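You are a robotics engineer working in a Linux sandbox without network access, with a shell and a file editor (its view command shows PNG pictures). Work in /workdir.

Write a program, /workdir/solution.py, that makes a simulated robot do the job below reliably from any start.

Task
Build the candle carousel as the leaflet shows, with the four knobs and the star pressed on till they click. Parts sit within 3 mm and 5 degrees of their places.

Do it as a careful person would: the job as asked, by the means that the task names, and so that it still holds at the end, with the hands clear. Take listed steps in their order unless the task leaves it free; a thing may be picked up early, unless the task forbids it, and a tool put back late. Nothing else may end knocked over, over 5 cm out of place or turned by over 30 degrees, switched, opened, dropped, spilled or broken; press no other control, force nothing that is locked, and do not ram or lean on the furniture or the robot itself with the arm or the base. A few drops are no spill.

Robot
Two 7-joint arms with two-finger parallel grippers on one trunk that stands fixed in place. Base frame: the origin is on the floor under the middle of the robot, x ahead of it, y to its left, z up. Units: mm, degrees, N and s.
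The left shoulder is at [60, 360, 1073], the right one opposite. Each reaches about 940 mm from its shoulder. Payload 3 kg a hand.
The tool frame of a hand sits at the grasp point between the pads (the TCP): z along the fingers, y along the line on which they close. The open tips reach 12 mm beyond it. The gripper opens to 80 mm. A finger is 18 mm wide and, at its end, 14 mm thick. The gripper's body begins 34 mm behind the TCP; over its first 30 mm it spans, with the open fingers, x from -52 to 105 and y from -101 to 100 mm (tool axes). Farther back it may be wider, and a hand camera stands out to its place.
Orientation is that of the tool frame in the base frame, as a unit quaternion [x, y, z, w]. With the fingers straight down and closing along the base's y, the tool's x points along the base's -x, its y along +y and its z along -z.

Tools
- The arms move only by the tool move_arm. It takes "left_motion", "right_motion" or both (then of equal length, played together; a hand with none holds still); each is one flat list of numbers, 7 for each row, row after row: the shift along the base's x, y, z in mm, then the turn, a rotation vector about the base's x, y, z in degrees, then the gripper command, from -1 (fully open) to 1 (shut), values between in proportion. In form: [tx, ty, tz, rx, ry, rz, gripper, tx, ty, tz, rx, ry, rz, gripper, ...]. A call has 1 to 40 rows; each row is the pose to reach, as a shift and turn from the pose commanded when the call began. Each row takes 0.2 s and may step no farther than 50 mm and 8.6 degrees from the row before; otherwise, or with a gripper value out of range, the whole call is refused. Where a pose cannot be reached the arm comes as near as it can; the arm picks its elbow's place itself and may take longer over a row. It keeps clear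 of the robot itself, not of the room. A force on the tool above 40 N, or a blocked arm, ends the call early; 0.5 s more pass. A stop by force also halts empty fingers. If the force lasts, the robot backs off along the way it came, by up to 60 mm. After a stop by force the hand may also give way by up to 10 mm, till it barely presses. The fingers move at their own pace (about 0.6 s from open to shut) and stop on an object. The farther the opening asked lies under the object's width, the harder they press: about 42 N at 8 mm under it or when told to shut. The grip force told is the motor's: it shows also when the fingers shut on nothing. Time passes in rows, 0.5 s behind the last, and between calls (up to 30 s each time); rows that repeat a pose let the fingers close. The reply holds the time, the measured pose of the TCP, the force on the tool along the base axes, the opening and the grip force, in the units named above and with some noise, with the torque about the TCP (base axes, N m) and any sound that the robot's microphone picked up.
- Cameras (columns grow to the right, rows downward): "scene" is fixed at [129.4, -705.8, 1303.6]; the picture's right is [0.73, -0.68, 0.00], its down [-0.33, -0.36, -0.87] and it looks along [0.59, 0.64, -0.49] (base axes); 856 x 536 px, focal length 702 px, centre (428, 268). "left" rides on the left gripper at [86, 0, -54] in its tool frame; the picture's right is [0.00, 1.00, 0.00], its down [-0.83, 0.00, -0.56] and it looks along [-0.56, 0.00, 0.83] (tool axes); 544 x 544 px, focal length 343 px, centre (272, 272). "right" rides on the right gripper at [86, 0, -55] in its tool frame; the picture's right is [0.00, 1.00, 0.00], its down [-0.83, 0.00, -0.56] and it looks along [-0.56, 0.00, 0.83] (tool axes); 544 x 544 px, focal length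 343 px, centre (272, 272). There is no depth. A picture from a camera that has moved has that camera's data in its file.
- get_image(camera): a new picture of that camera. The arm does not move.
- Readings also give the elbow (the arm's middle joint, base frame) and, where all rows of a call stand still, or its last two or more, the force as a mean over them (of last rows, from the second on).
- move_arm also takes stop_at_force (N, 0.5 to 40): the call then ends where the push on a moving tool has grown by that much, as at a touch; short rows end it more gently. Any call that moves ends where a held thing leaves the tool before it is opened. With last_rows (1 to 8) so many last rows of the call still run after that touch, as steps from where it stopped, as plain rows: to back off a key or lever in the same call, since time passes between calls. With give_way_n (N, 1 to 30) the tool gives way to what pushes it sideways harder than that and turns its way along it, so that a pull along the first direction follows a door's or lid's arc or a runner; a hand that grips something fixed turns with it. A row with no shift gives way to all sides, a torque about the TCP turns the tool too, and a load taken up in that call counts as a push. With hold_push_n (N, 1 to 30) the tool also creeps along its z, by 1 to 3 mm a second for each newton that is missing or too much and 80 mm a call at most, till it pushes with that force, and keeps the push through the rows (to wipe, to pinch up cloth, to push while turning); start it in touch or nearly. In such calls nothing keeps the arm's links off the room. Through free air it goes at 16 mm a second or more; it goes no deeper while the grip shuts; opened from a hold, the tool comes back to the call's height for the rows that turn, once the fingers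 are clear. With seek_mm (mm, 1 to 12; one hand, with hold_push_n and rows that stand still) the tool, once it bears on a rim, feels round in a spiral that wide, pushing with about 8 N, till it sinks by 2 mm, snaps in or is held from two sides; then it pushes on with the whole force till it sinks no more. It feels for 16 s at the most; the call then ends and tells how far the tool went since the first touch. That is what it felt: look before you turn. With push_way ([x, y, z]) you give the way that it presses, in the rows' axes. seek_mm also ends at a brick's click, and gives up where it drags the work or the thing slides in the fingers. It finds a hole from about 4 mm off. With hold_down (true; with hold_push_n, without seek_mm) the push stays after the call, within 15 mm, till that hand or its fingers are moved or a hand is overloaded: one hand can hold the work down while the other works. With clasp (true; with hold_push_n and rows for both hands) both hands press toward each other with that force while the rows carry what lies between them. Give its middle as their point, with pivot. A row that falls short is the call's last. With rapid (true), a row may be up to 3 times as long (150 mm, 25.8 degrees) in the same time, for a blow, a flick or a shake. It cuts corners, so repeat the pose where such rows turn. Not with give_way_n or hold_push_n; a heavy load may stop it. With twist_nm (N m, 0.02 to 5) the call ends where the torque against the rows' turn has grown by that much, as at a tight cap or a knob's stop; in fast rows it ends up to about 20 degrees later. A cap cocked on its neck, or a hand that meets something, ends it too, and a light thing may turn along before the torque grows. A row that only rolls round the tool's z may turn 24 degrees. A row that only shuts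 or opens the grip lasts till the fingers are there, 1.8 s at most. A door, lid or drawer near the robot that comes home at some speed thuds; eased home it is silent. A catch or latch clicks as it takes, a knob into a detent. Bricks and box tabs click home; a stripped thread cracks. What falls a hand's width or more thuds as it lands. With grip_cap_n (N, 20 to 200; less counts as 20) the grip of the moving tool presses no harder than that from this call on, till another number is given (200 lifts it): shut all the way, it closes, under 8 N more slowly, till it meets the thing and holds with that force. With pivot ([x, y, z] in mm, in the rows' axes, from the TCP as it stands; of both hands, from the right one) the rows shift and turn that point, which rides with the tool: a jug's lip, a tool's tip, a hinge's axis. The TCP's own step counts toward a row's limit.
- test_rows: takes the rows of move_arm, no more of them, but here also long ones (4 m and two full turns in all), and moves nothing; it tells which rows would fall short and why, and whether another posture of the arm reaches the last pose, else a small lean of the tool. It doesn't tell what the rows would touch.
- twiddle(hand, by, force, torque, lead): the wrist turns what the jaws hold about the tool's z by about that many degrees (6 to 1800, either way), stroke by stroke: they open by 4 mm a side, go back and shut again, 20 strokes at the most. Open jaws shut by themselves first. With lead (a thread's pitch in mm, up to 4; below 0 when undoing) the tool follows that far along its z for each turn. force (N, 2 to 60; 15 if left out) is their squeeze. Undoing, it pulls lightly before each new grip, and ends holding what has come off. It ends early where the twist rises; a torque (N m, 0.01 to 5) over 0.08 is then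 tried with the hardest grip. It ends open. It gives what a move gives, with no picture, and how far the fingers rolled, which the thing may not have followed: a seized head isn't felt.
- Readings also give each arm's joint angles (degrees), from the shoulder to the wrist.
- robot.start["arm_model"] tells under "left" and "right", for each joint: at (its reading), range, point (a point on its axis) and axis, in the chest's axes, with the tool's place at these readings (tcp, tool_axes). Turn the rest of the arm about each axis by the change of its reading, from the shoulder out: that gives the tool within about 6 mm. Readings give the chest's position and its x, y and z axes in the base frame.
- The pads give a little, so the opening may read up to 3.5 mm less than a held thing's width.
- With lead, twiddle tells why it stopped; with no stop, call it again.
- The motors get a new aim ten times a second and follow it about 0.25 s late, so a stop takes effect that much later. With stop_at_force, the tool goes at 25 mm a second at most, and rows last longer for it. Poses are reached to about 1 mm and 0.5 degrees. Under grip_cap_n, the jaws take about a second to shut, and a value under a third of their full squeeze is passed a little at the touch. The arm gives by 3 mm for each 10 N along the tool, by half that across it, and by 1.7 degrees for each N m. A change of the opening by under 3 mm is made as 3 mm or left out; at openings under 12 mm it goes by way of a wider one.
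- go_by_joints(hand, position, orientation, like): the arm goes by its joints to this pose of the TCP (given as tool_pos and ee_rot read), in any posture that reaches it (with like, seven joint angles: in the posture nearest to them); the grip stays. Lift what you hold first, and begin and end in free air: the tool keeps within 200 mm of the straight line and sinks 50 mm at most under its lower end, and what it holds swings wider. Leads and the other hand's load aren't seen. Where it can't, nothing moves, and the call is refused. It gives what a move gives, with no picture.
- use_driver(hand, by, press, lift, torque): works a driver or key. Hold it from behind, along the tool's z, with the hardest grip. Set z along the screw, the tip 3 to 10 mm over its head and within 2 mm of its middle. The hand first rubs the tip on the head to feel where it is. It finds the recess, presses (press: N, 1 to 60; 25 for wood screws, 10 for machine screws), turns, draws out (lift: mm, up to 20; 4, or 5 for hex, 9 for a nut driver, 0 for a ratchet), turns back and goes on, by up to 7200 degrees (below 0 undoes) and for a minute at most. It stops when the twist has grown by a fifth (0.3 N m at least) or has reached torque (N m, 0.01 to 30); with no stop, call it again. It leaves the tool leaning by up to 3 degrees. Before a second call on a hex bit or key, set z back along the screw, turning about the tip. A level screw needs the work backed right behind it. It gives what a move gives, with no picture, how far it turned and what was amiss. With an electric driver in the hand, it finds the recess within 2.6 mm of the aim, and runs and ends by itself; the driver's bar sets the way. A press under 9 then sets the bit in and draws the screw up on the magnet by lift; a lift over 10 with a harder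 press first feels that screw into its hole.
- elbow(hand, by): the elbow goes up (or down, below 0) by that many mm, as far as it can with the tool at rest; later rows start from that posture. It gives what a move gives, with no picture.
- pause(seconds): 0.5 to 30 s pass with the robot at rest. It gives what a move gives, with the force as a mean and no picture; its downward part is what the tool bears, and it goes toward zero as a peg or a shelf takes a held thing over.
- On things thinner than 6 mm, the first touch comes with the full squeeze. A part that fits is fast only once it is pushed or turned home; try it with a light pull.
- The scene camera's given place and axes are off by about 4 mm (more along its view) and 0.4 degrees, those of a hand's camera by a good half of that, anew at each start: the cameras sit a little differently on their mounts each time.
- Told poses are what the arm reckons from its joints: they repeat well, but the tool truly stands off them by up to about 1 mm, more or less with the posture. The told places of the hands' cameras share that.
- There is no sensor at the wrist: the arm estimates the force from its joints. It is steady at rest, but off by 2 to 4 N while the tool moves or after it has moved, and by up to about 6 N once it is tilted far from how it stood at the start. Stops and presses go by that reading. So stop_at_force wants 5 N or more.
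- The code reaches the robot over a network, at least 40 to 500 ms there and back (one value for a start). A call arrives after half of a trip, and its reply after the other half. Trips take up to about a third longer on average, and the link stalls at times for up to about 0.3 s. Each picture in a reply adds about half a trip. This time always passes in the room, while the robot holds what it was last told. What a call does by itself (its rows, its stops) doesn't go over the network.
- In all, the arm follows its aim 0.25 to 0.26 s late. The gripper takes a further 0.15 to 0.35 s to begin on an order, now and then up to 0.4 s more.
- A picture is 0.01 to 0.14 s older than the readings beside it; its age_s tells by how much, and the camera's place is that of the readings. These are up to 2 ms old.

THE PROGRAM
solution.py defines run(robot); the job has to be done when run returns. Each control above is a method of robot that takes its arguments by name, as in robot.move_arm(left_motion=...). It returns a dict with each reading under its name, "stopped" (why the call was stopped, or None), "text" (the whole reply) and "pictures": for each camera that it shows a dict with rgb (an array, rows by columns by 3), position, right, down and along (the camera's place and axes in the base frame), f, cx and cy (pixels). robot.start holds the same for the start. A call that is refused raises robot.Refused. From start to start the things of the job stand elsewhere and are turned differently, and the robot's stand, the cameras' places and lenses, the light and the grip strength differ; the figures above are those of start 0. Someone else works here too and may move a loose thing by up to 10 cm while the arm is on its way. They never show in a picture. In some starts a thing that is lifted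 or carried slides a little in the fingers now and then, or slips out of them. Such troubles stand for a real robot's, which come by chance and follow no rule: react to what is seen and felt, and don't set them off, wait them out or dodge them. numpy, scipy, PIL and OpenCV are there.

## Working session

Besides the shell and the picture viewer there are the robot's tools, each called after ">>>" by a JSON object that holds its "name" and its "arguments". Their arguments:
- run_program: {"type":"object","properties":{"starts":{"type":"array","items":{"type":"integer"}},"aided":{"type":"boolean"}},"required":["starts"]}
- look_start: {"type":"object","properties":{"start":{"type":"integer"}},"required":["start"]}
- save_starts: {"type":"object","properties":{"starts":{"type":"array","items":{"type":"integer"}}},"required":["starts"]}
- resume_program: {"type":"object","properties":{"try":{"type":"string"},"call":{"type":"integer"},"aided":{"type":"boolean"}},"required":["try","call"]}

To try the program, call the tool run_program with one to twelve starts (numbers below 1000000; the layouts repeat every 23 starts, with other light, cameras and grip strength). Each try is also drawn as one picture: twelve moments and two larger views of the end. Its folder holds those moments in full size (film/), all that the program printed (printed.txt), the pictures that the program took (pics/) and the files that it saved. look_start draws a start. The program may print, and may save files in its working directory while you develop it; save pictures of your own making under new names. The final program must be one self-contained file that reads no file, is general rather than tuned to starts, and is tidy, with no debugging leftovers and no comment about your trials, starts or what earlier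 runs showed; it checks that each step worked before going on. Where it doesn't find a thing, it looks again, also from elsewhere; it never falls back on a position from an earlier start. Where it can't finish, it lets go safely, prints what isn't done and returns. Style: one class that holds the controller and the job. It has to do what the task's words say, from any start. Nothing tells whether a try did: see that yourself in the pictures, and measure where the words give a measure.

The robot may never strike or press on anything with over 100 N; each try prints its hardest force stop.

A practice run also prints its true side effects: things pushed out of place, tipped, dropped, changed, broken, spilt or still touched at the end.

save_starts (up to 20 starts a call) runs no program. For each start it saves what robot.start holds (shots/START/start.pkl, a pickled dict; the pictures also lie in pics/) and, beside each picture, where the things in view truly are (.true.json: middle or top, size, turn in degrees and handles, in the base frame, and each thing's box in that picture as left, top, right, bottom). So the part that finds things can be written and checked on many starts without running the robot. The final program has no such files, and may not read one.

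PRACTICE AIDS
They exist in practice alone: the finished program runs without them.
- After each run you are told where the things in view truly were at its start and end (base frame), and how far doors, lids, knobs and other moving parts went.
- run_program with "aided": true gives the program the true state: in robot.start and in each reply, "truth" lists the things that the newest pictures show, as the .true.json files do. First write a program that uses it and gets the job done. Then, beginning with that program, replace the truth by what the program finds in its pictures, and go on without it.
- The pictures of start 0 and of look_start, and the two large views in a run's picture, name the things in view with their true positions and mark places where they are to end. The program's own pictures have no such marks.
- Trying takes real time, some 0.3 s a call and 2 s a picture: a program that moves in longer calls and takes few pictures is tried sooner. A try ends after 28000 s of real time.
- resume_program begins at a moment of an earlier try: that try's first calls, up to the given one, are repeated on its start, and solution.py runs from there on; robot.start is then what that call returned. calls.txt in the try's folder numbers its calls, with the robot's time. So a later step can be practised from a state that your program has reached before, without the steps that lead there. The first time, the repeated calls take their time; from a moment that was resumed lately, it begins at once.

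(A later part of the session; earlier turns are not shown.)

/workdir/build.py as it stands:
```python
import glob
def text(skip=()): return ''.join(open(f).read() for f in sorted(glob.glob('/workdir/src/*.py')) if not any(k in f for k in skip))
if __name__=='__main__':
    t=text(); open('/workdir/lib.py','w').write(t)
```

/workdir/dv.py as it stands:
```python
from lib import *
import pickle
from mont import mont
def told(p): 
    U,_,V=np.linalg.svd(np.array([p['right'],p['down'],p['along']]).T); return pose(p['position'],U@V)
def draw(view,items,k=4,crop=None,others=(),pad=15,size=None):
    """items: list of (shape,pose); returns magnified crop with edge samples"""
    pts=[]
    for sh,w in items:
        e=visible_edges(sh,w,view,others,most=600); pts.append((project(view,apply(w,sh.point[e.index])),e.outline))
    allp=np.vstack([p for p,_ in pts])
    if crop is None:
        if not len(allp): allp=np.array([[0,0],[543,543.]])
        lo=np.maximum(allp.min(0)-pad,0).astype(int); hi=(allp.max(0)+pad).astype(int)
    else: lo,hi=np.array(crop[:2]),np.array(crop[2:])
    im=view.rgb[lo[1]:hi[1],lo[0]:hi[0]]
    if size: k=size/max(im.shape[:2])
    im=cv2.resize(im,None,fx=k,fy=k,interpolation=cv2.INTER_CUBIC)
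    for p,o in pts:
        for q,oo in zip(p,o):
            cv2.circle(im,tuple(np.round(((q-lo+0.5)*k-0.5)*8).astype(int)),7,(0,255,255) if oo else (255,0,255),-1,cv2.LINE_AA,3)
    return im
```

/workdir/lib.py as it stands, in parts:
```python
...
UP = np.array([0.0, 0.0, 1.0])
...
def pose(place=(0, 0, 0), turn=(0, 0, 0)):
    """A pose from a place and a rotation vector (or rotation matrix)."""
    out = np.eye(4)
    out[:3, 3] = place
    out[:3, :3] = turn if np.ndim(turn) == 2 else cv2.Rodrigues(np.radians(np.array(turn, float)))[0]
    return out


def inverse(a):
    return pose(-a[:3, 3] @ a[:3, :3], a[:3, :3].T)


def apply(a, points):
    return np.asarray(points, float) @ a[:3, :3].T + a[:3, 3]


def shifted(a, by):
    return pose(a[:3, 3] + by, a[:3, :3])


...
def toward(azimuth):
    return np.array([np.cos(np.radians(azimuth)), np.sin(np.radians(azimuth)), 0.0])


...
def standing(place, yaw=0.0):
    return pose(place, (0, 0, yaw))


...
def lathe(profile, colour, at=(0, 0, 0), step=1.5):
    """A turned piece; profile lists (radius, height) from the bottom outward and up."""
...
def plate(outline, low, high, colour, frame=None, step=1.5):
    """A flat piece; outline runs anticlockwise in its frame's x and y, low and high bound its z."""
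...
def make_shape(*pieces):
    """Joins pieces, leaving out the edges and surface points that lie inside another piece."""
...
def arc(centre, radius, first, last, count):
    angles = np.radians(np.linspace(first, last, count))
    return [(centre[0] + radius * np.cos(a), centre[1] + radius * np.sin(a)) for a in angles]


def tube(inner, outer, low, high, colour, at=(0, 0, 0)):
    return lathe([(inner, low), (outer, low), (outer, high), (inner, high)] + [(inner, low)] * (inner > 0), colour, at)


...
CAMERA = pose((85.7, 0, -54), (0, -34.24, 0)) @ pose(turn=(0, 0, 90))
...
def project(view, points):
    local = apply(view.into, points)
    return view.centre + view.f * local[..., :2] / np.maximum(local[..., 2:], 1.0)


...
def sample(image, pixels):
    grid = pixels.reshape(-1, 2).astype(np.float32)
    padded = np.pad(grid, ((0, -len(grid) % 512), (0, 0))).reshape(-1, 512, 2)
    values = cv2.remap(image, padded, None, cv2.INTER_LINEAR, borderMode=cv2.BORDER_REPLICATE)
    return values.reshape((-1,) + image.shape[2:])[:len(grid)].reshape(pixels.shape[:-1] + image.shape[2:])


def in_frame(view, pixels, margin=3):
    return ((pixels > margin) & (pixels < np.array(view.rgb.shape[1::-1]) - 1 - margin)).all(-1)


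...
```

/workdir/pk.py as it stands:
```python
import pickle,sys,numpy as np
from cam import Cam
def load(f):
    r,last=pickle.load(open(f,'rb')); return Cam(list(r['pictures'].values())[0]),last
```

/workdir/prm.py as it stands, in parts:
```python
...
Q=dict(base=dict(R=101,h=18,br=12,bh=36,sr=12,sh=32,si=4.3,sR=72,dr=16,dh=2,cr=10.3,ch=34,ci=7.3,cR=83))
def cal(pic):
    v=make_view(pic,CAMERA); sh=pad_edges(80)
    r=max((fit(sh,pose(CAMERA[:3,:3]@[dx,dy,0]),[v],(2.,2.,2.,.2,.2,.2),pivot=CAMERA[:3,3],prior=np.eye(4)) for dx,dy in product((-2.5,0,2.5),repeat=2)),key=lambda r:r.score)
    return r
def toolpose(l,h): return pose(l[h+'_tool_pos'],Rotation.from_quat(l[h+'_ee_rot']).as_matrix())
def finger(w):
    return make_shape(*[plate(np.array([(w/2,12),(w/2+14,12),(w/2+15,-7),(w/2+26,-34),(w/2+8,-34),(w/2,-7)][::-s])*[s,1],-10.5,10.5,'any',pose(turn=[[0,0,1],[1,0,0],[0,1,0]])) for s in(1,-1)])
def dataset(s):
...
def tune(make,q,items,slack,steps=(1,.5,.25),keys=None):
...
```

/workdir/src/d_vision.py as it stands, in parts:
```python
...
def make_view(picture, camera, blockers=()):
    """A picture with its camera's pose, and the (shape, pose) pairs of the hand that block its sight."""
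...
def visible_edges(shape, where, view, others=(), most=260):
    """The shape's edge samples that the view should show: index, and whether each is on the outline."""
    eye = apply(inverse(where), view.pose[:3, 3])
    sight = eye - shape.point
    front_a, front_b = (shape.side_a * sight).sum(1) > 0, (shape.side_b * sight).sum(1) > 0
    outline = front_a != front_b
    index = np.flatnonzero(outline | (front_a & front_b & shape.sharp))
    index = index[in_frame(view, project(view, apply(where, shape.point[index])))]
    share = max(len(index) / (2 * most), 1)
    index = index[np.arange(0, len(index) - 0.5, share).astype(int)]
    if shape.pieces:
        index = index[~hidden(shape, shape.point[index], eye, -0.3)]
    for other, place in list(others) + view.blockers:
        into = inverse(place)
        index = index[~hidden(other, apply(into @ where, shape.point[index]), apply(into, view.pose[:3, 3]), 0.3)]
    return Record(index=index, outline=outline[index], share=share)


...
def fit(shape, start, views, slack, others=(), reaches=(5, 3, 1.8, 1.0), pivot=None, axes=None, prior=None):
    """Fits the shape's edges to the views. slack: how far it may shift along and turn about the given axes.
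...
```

View /workdir/v/m.png

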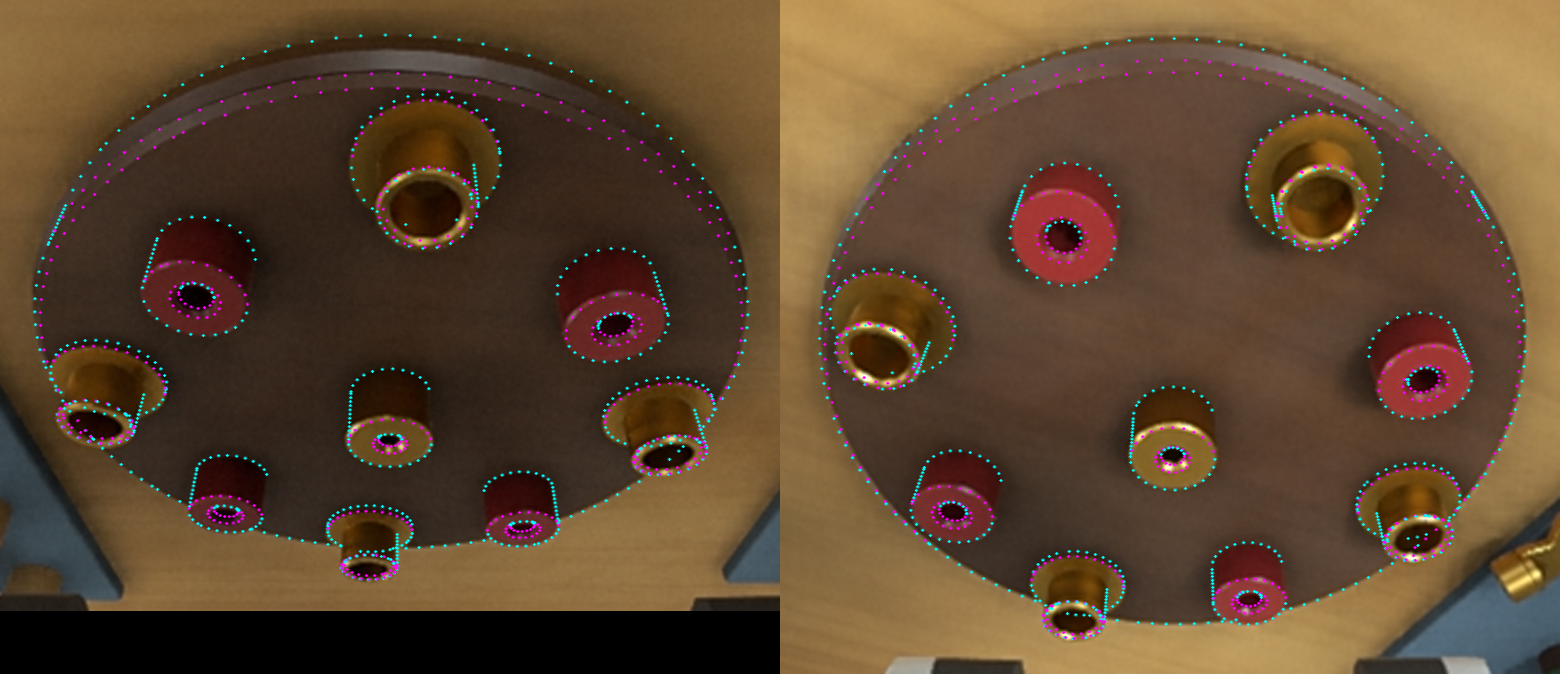

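```bash
cd /workdir; python3 - <<'E'
s=open('src/d_vision.py').read()
s=s.replace("index = index[np.arange(0, len(index) - 0.5, share).astype(int)]","index = index[(np.arange(len(index)) * 0.618034 % 1) * share < 1]")
open('src/d_vision.py','w').write(s)
E
python3 build.py; cat >> prm.py <<'E'
def pillar(q):
    return make_shape(lathe([(0,0),(3,0),(4,1),(4,q['a']),(9,q['a']),(9,q['b']),(q['n'],q['c']),(q['m'],q['d']),(q['n'],q['e']),(9,q['f']),(q['r2'],q['g2']),(q['n'],q['g']),(q['m'],q['h']),(q['n'],q['i']),(9,q['j']),(9,q['k']),(4,q['k']),(4,127),(3,128),(0,128)],'wood'))
Q['pillar']=dict(a=14,b=24,n=6,m=8.5,c=28,d=31,e=35,f=50,r2=8,g2=66,g=82,h=85.5,i=89,j=94,k=111)
def tree(q):
    return make_shape(lathe([(0,11),(3.4,11),(3.4,1.2),(4.6,0),(q['t'],0),(q['t'],q['a']),(0,q['a'])],'brown'),lathe([(0,q['a']),(q['r1'],q['a']),(q['r1'],q['b']),(q['n1'],q['c']),(q['r2'],q['c']),(q['r2'],q['d']),(q['n2'],q['e']),(q['r3'],q['e']),(0.4,54),(0,54)],'green'))
Q['tree']=dict(t=8.5,a=13,r1=12.4,b=23,n1=8,c=26,r2=9.8,d=33,n2=4.5,e=36,r3=7)
def candle(q): return make_shape(lathe([(0,0),(6,0),(7,1),(7,q['a']),(q['r'],q['b']),(0,q['b'])],'red'))
Q['candle']=dict(a=54,b=60,r=3)
def knob(q): return make_shape(lathe([(0,9),(4.2,9),(4.2,1),(q['c'],0),(q['r'],0)]+arc((0,q['a']),q['r'],0,90,8),'wood'))
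Q['knob']=dict(r=9,a=11,c=5.2)
def spindle(q): return make_shape(lathe([(0,0),(2,0),(3,1),(3,q['a']),(4,q['a']),(4,q['c']),(q['t'],q['c']+1),(q['t'],165),(1.5,166),(0,166)],'any'),tube(0,11,q['a'],q['b'],'brass'))
Q['spindle']=dict(a=14,b=20,c=132,t=2.5)
def turntable(q):
    return make_shape(lathe([(4.5,1.5),(6,0),(48,0),(48,q['h']),(4.5,q['h'])],'white'),lathe([(4.5,q['h']),(q['r'],q['h']),(q['r'],26),(q['i'],26),(q['i'],q['h'])],'wood'),
      *[lathe([(0,q['h']),(3,q['h']),(3,q['p']-1),(2,q['p']),(0,q['p'])],'wood',q['R']*toward(q['y']+120*k)) for k in range(3)])
Q['turntable']=dict(h=6,r=10,i=4.5,p=17,R=33,y=0)
def brace(q):
    return make_shape(tube(q['ci'],q['cr'],0,q['H'],'red'),*[p for k in range(4) for p in (tube(q['ei'],q['er'],0,q['eh'],'red',q['R']*toward(90*k)),plate([(10,-q['w']),(q['R']-7,-q['w']),(q['R']-7,q['w']),(10,q['w'])],0,q['h'],'red',standing((0,0,0),90*k)))])
Q['brace']=dict(ci=5,cr=14,H=16,ei=4.4,er=11,eh=10,R=70.7,w=7.5,h=10)
def fan(q):
    return make_shape(tube(q['i'],q['r'],0,q['H'],'wood'),*[plate([(10,-q['w0']),(q['L']-3,-q['w1']),(q['L'],3-q['w1']),(q['L'],q['w1']-3),(q['L']-3,q['w1']),(10,q['w0'])],-q['t'],q['t'],'wood',standing((0,0,q['z']),36*k)@pose(turn=(q['a']*2,0,0))) for k in range(10)])
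Q['fan']=dict(i=2.9,r=11.5,H=22,w0=3.5,w1=16,L=83,t=1.5,z=13,a=14)
def star(q):
    o=[(q['R'] if k%2==0 else q['r'])*toward(90+36*k)[:2] for k in range(10)]
    return make_shape(lathe([(0,9),(2.6,9),(2.6,1.2),(3.8,0),(q['s'],0),(q['s'],q['a']),(0,q['b'])],'brass'),plate(o,-q['t'],q['t'],'brass',pose((0,0,q['h']),(90,0,0))))
Q['star']=dict(R=15,r=6.6,s=8,a=13,b=19,t=2,h=24)
E
cat > t4.py <<'E'
from prm import *
import prm
from pk import load
d=pickle.load(open('shots/0/start.pkl','rb'))
M={h:inverse(cal(d['pictures'][h]).pose)@CAMERA for h in('left','right')}
w={h:d['pictures'][h]['position']-(toolpose(d,h)@CAMERA)[:3,3] for h in M}
def view(f):
    r,l=pickle.load(open(f,'rb')); h=list(r['pictures'])[0]; p=r['pictures'][h]
    T=shifted(told(p),-w[h])@inverse(CAMERA); v=make_view(p,T@M[h],[(finger(round(l[h+'_grip_width'])),T)]); v.l=l; v.tool=T; return v
if __name__=='__main__':
  ims=[]
  for n,h,dz in(('pillar','right',102),('tree','left',34),('candle','right',44),('knob','right',19.5)):
    f=getattr(prm,n); sh=f(Q[n]); items=[]
    s=view(f'runs/005_start0/{n}_side.pkl'); T=toolpose(s.l,h); s.blockers.append((finger(round(s.l[h+'_grip_width'])),T))
    r=fit(sh,pose(T[:3,3]-dz*UP),[s],(3,3,3,2,2,.01)); items.append((r.pose,[s]))
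    u=view(f'runs/005_start0/{n}_under.pkl'); T2=toolpose(u.l,h); u.blockers.append((finger(round(s.l[h+'_grip_width'])),T2))
    r2=fit(sh,T2@inverse(T)@r.pose,[u],(3,3,3,2,2,2)); items.append((r2.pose,[u]))
    print(n,(r.pose[:3,3]-T[:3,3]).round(1),r.share,r2.share)
    q,items=tune(f,Q[n],items,(1,1,1,1,1,1),steps=(.5,.25))
    ims+=[draw(vs[0],[(f(q),W)],size=600 if i==0 else 300,pad=6) for i,(W,vs) in enumerate(items)]
  from PIL import Image
  H=max(i.shape[0] for i in ims); Image.fromarray(np.hstack([np.pad(i,((0,H-i.shape[0]),(0,0),(0,0))) for i in ims])).save('v/m.png')
E
time python3 t4.py
```

```text
pillar [-1.000e-01  2.200e+00 -1.038e+02] 0.7786495317624682 0.8170939783305322
{'a': 14, 'b': 24, 'n': 6, 'm': 8.5, 'c': 27.0, 'd': 31, 'e': 34.5, 'f': 50, 'r2': 8, 'g2': 66, 'g': 82, 'h': 86.0, 'i': 89.5, 'j': 93.0, 'k': 109.0} (np.float64(398.4180857232817), np.float64(0.8265823952967241))
{'a': 14, 'b': 24, 'n': 6, 'm': 8.5, 'c': 27.25, 'd': 31, 'e': 34.5, 'f': 50, 'r2': 8.25, 'g2': 65.75, 'g': 82, 'h': 86.0, 'i': 90.0, 'j': 93.0, 'k': 109.0} (np.float64(407.6083160700913), np.float64(0.8403822742980367))
tree [ -0.8   2.  -36.1] 0.7343538418811317 0.640614655472889
{'t': 9.0, 'a': 13, 'r1': 12.4, 'b': 23, 'n1': 6.5, 'c': 25.5, 'r2': 9.8, 'd': 33, 'n2': 3.5, 'e': 37.0, 'r3': 7} (np.float64(273.42241175339575), np.float64(0.7392389310949223))
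{'t': 9.0, 'a': 13, 'r1': 12.65, 'b': 22.75, 'n1': 7.0, 'c': 25.5, 'r2': 10.05, 'd': 33, 'n2': 3.75, 'e': 37.0, 'r3': 7.5} (np.float64(287.7077755744367), np.float64(0.7622101217166416))
candle [  0.3   0.1 -44.7] 0.7769544761896088 0.8109242163267864
{'a': 53.5, 'b': 60, 'r': 3} (np.float64(155.8616356286876), np.float64(0.8301687886215604))
{'a': 53.25, 'b': 59.75, 'r': 3} (np.float64(155.85366532761543), np.float64(0.8397716959198739))
knob [  0.1   4.2 -20.3] 0.8117995790619839 0.439162123474918
{'r': 9, 'a': 11, 'c': 3.2} (np.float64(76.69577495971785), np.float64(0.6620186835717002))
{'r': 9, 'a': 11.25, 'c': 2.95} (np.float64(79.45116202009228), np.float64(0.6690140298400064))
real	0m3.054s
user	0m3.205s
sys	0m0.048s
```

View /workdir/v/m.png

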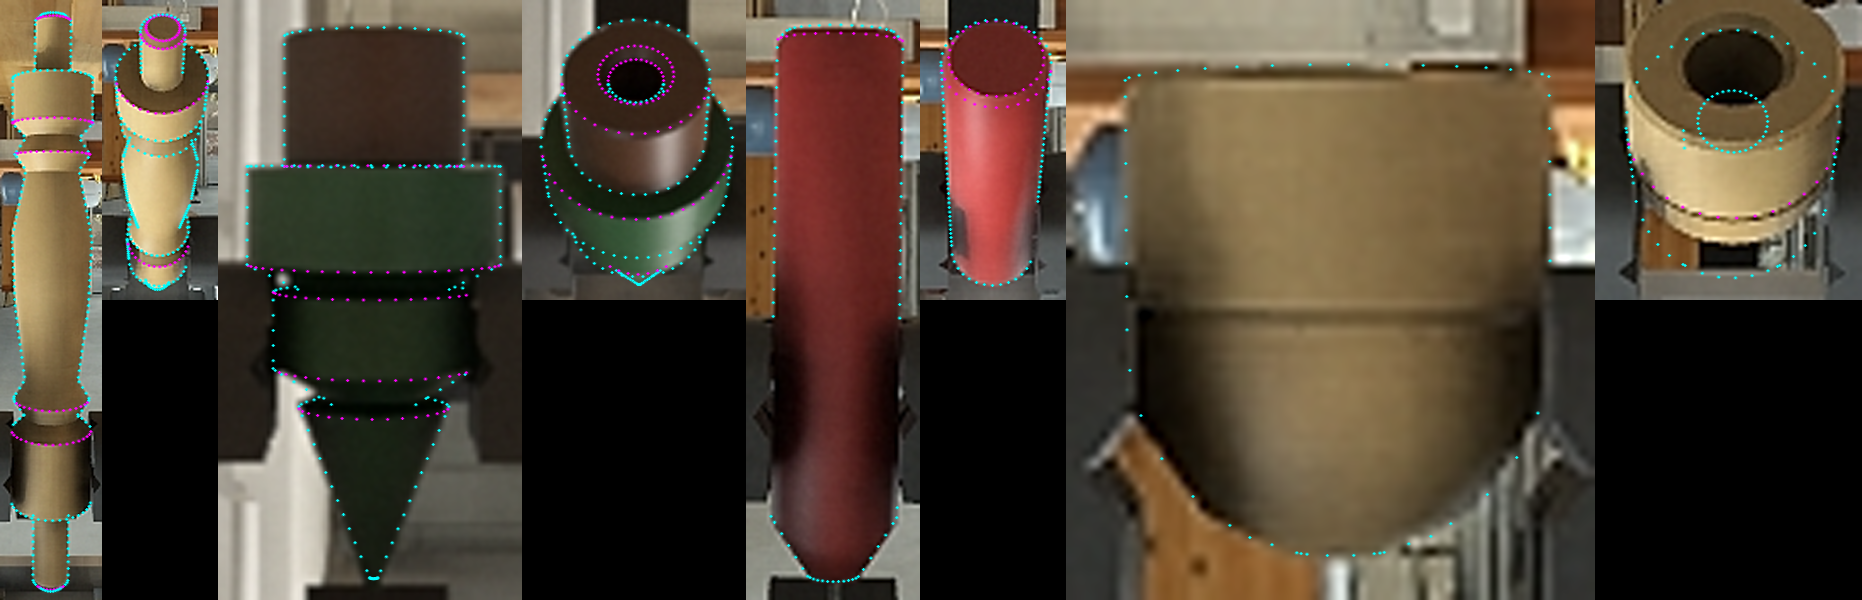

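```bash
cd /workdir
cat > t5.py <<'E'
from prm import *
from collections import defaultdict
C=defaultdict(list); rng=np.random.default_rng(0)
for s in(1,2,4,5,8,11,19,22):
    D=dataset(s)
    for h in('left','right'):
        vs=[v for v in D.V if v.h==h]; F=[]
        for v in vs:
            L=np.log(v.smooth+6); F.append(np.dstack([L[...,0]-L[...,1],L[...,1]-L[...,2],L.mean(2)]))
        A=np.concatenate([f[:350].reshape(-1,3) for f in F[:4]]); a,b=A[:,0],A[:,1]
        t=np.median(A[(b>.3)&(a>.1)&(a<.5)],0); m=np.median(A[(b<-.03)&(a<-.08)],0); off=np.r_[((t+m)/2)[:2]-[.02,.19],0]
        for v,f in zip(vs,F):
            f=f-off
            def add(k,P):
                u=project(v,np.array(P)); ok=in_frame(v,u)&(u[:,1]<350)
                if ok.any(): C[k]+=list(sample(f.astype(np.float32),u[ok]))
            for T in D.truth:
                c=np.array(T['centre']); n=T['name'].split()[-1]; J=rng.normal(size=(30,3))
                if n=='base':
                    W=standing([*c[:2],740],T['yaw'])
                    add('brown',apply(W,[35*toward(x)+18*UP for x in range(0,360,20)])); add('socket',apply(W,[70.7*toward(45+90*k)+9*toward(x)+28*UP for k in range(4) for x in range(0,360,90)]))
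                    add('brass',apply(W,[82*toward(90*k)+9*toward(x)+26*UP for k in range(4) for x in range(0,360,90)]))
                if n=='candle': add(n,c+J*[1.5,1.5,6]+10*UP)
                if n=='tree' and T['tilt']<5: add(n,c+J*[2.5,2.5,4])
                if n=='pillar': add(n,c+J*[1.5,1.5,20])
                if n=='turntable': add(n,[c+25*toward(x)-6*UP for x in range(0,360,20)])
                if n=='wheel': add(n,[c+20*toward(x) for x in range(0,360,20)])
                if n=='brace': add(n,[c+25*toward(T['yaw']+x) for x in range(0,360,90)])
            a,b=f[:350:20,::20,0].ravel(),f[:350:20,::20,1].ravel(); G=f[:350:20,::20].reshape(-1,3)
            C['table']+=list(G[(b>.35)&(a>.1)&(a<.4)]); C['mat']+=list(G[(b<-.03)&(a<-.08)])
            if v.w>78: C['pad']+=list(f[400:440:10,95:115:5].reshape(-1,3))
for k,x in C.items():
    q=np.percentile(np.array(x),[5,25,50,75,95],axis=0).T.round(2); print(f'{k:10s}',*q)
E
python3 t5.py
```

```text
turntable  [-0.03 -0.01 -0.   -0.    0.02] [0.05 0.06 0.06 0.07 0.1 ] [5.04 5.16 5.27 5.34 5.54]
tree       [-0.49 -0.45 -0.41 -0.35 -0.22] [0.17 0.31 0.38 0.41 0.46] [3.7  3.88 4.   4.16 4.45]
table      [0.2  0.23 0.24 0.26 0.29] [0.39 0.47 0.49 0.52 0.56] [4.28 4.66 4.81 4.91 5.06]
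mat        [-0.22 -0.21 -0.2  -0.19 -0.16] [-0.13 -0.12 -0.12 -0.11 -0.09] [4.29 4.56 4.68 4.79 4.95]
pad        [-0.02 -0.01  0.01  0.03  0.1 ] [0.02 0.04 0.06 0.09 0.15] [3.64 3.85 3.97 4.09 4.26]
wheel      [0.15 0.17 0.18 0.2  0.25] [0.32 0.36 0.39 0.41 0.56] [3.88 4.48 4.69 4.83 5.04]
brown      [0.23 0.27 0.3  0.32 0.35] [0.2  0.24 0.27 0.3  0.34] [3.88 4.07 4.19 4.3  4.48]
socket     [0.53 0.79 0.91 0.99 1.17] [0.03 0.06 0.08 0.1  0.21] [3.28 3.96 4.23 4.39 4.57]
brass      [0.26 0.37 0.48 0.52 0.71] [0.65 0.96 1.35 1.56 1.76] [3.1  3.45 3.73 4.09 4.51]
candle     [0.92 1.   1.03 1.04 1.06] [0.04 0.06 0.07 0.08 0.11] [4.06 4.2  4.3  4.39 4.55]
pillar     [0.16 0.18 0.19 0.21 0.23] [0.36 0.39 0.4  0.42 0.44] [4.53 4.71 4.83 4.93 5.06]
brace      [0.75 0.85 0.94 1.01 1.06] [0.05 0.08 0.09 0.1  0.16] [4.23 4.27 4.34 4.39 4.47]
```

```bash
cd /workdir && ls && wc -l src/*.py *.py
```

```text
__pycache__
build.py
cam.py
dev.py
dv.py
lib.py
mont.py
pics
pk.py
prm.py
rect.py
runs
shots
solution.py
src
start0
t1.py
t2.py
t3.py
t4.py
t5.py
tab.py
v
   77 src/a_head.py
  141 src/b_shapes.py
   24 src/c_parts.py
  125 src/d_vision.py
    4 build.py
   14 cam.py
   38 dev.py
   22 dv.py
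  367 lib.py
   20 mont.py
    4 pk.py
   77 prm.py
   23 rect.py
   17 solution.py
   38 t1.py
   28 t2.py
    9 t3.py
   22 t4.py
   33 t5.py
   16 tab.py
 1099 total
```

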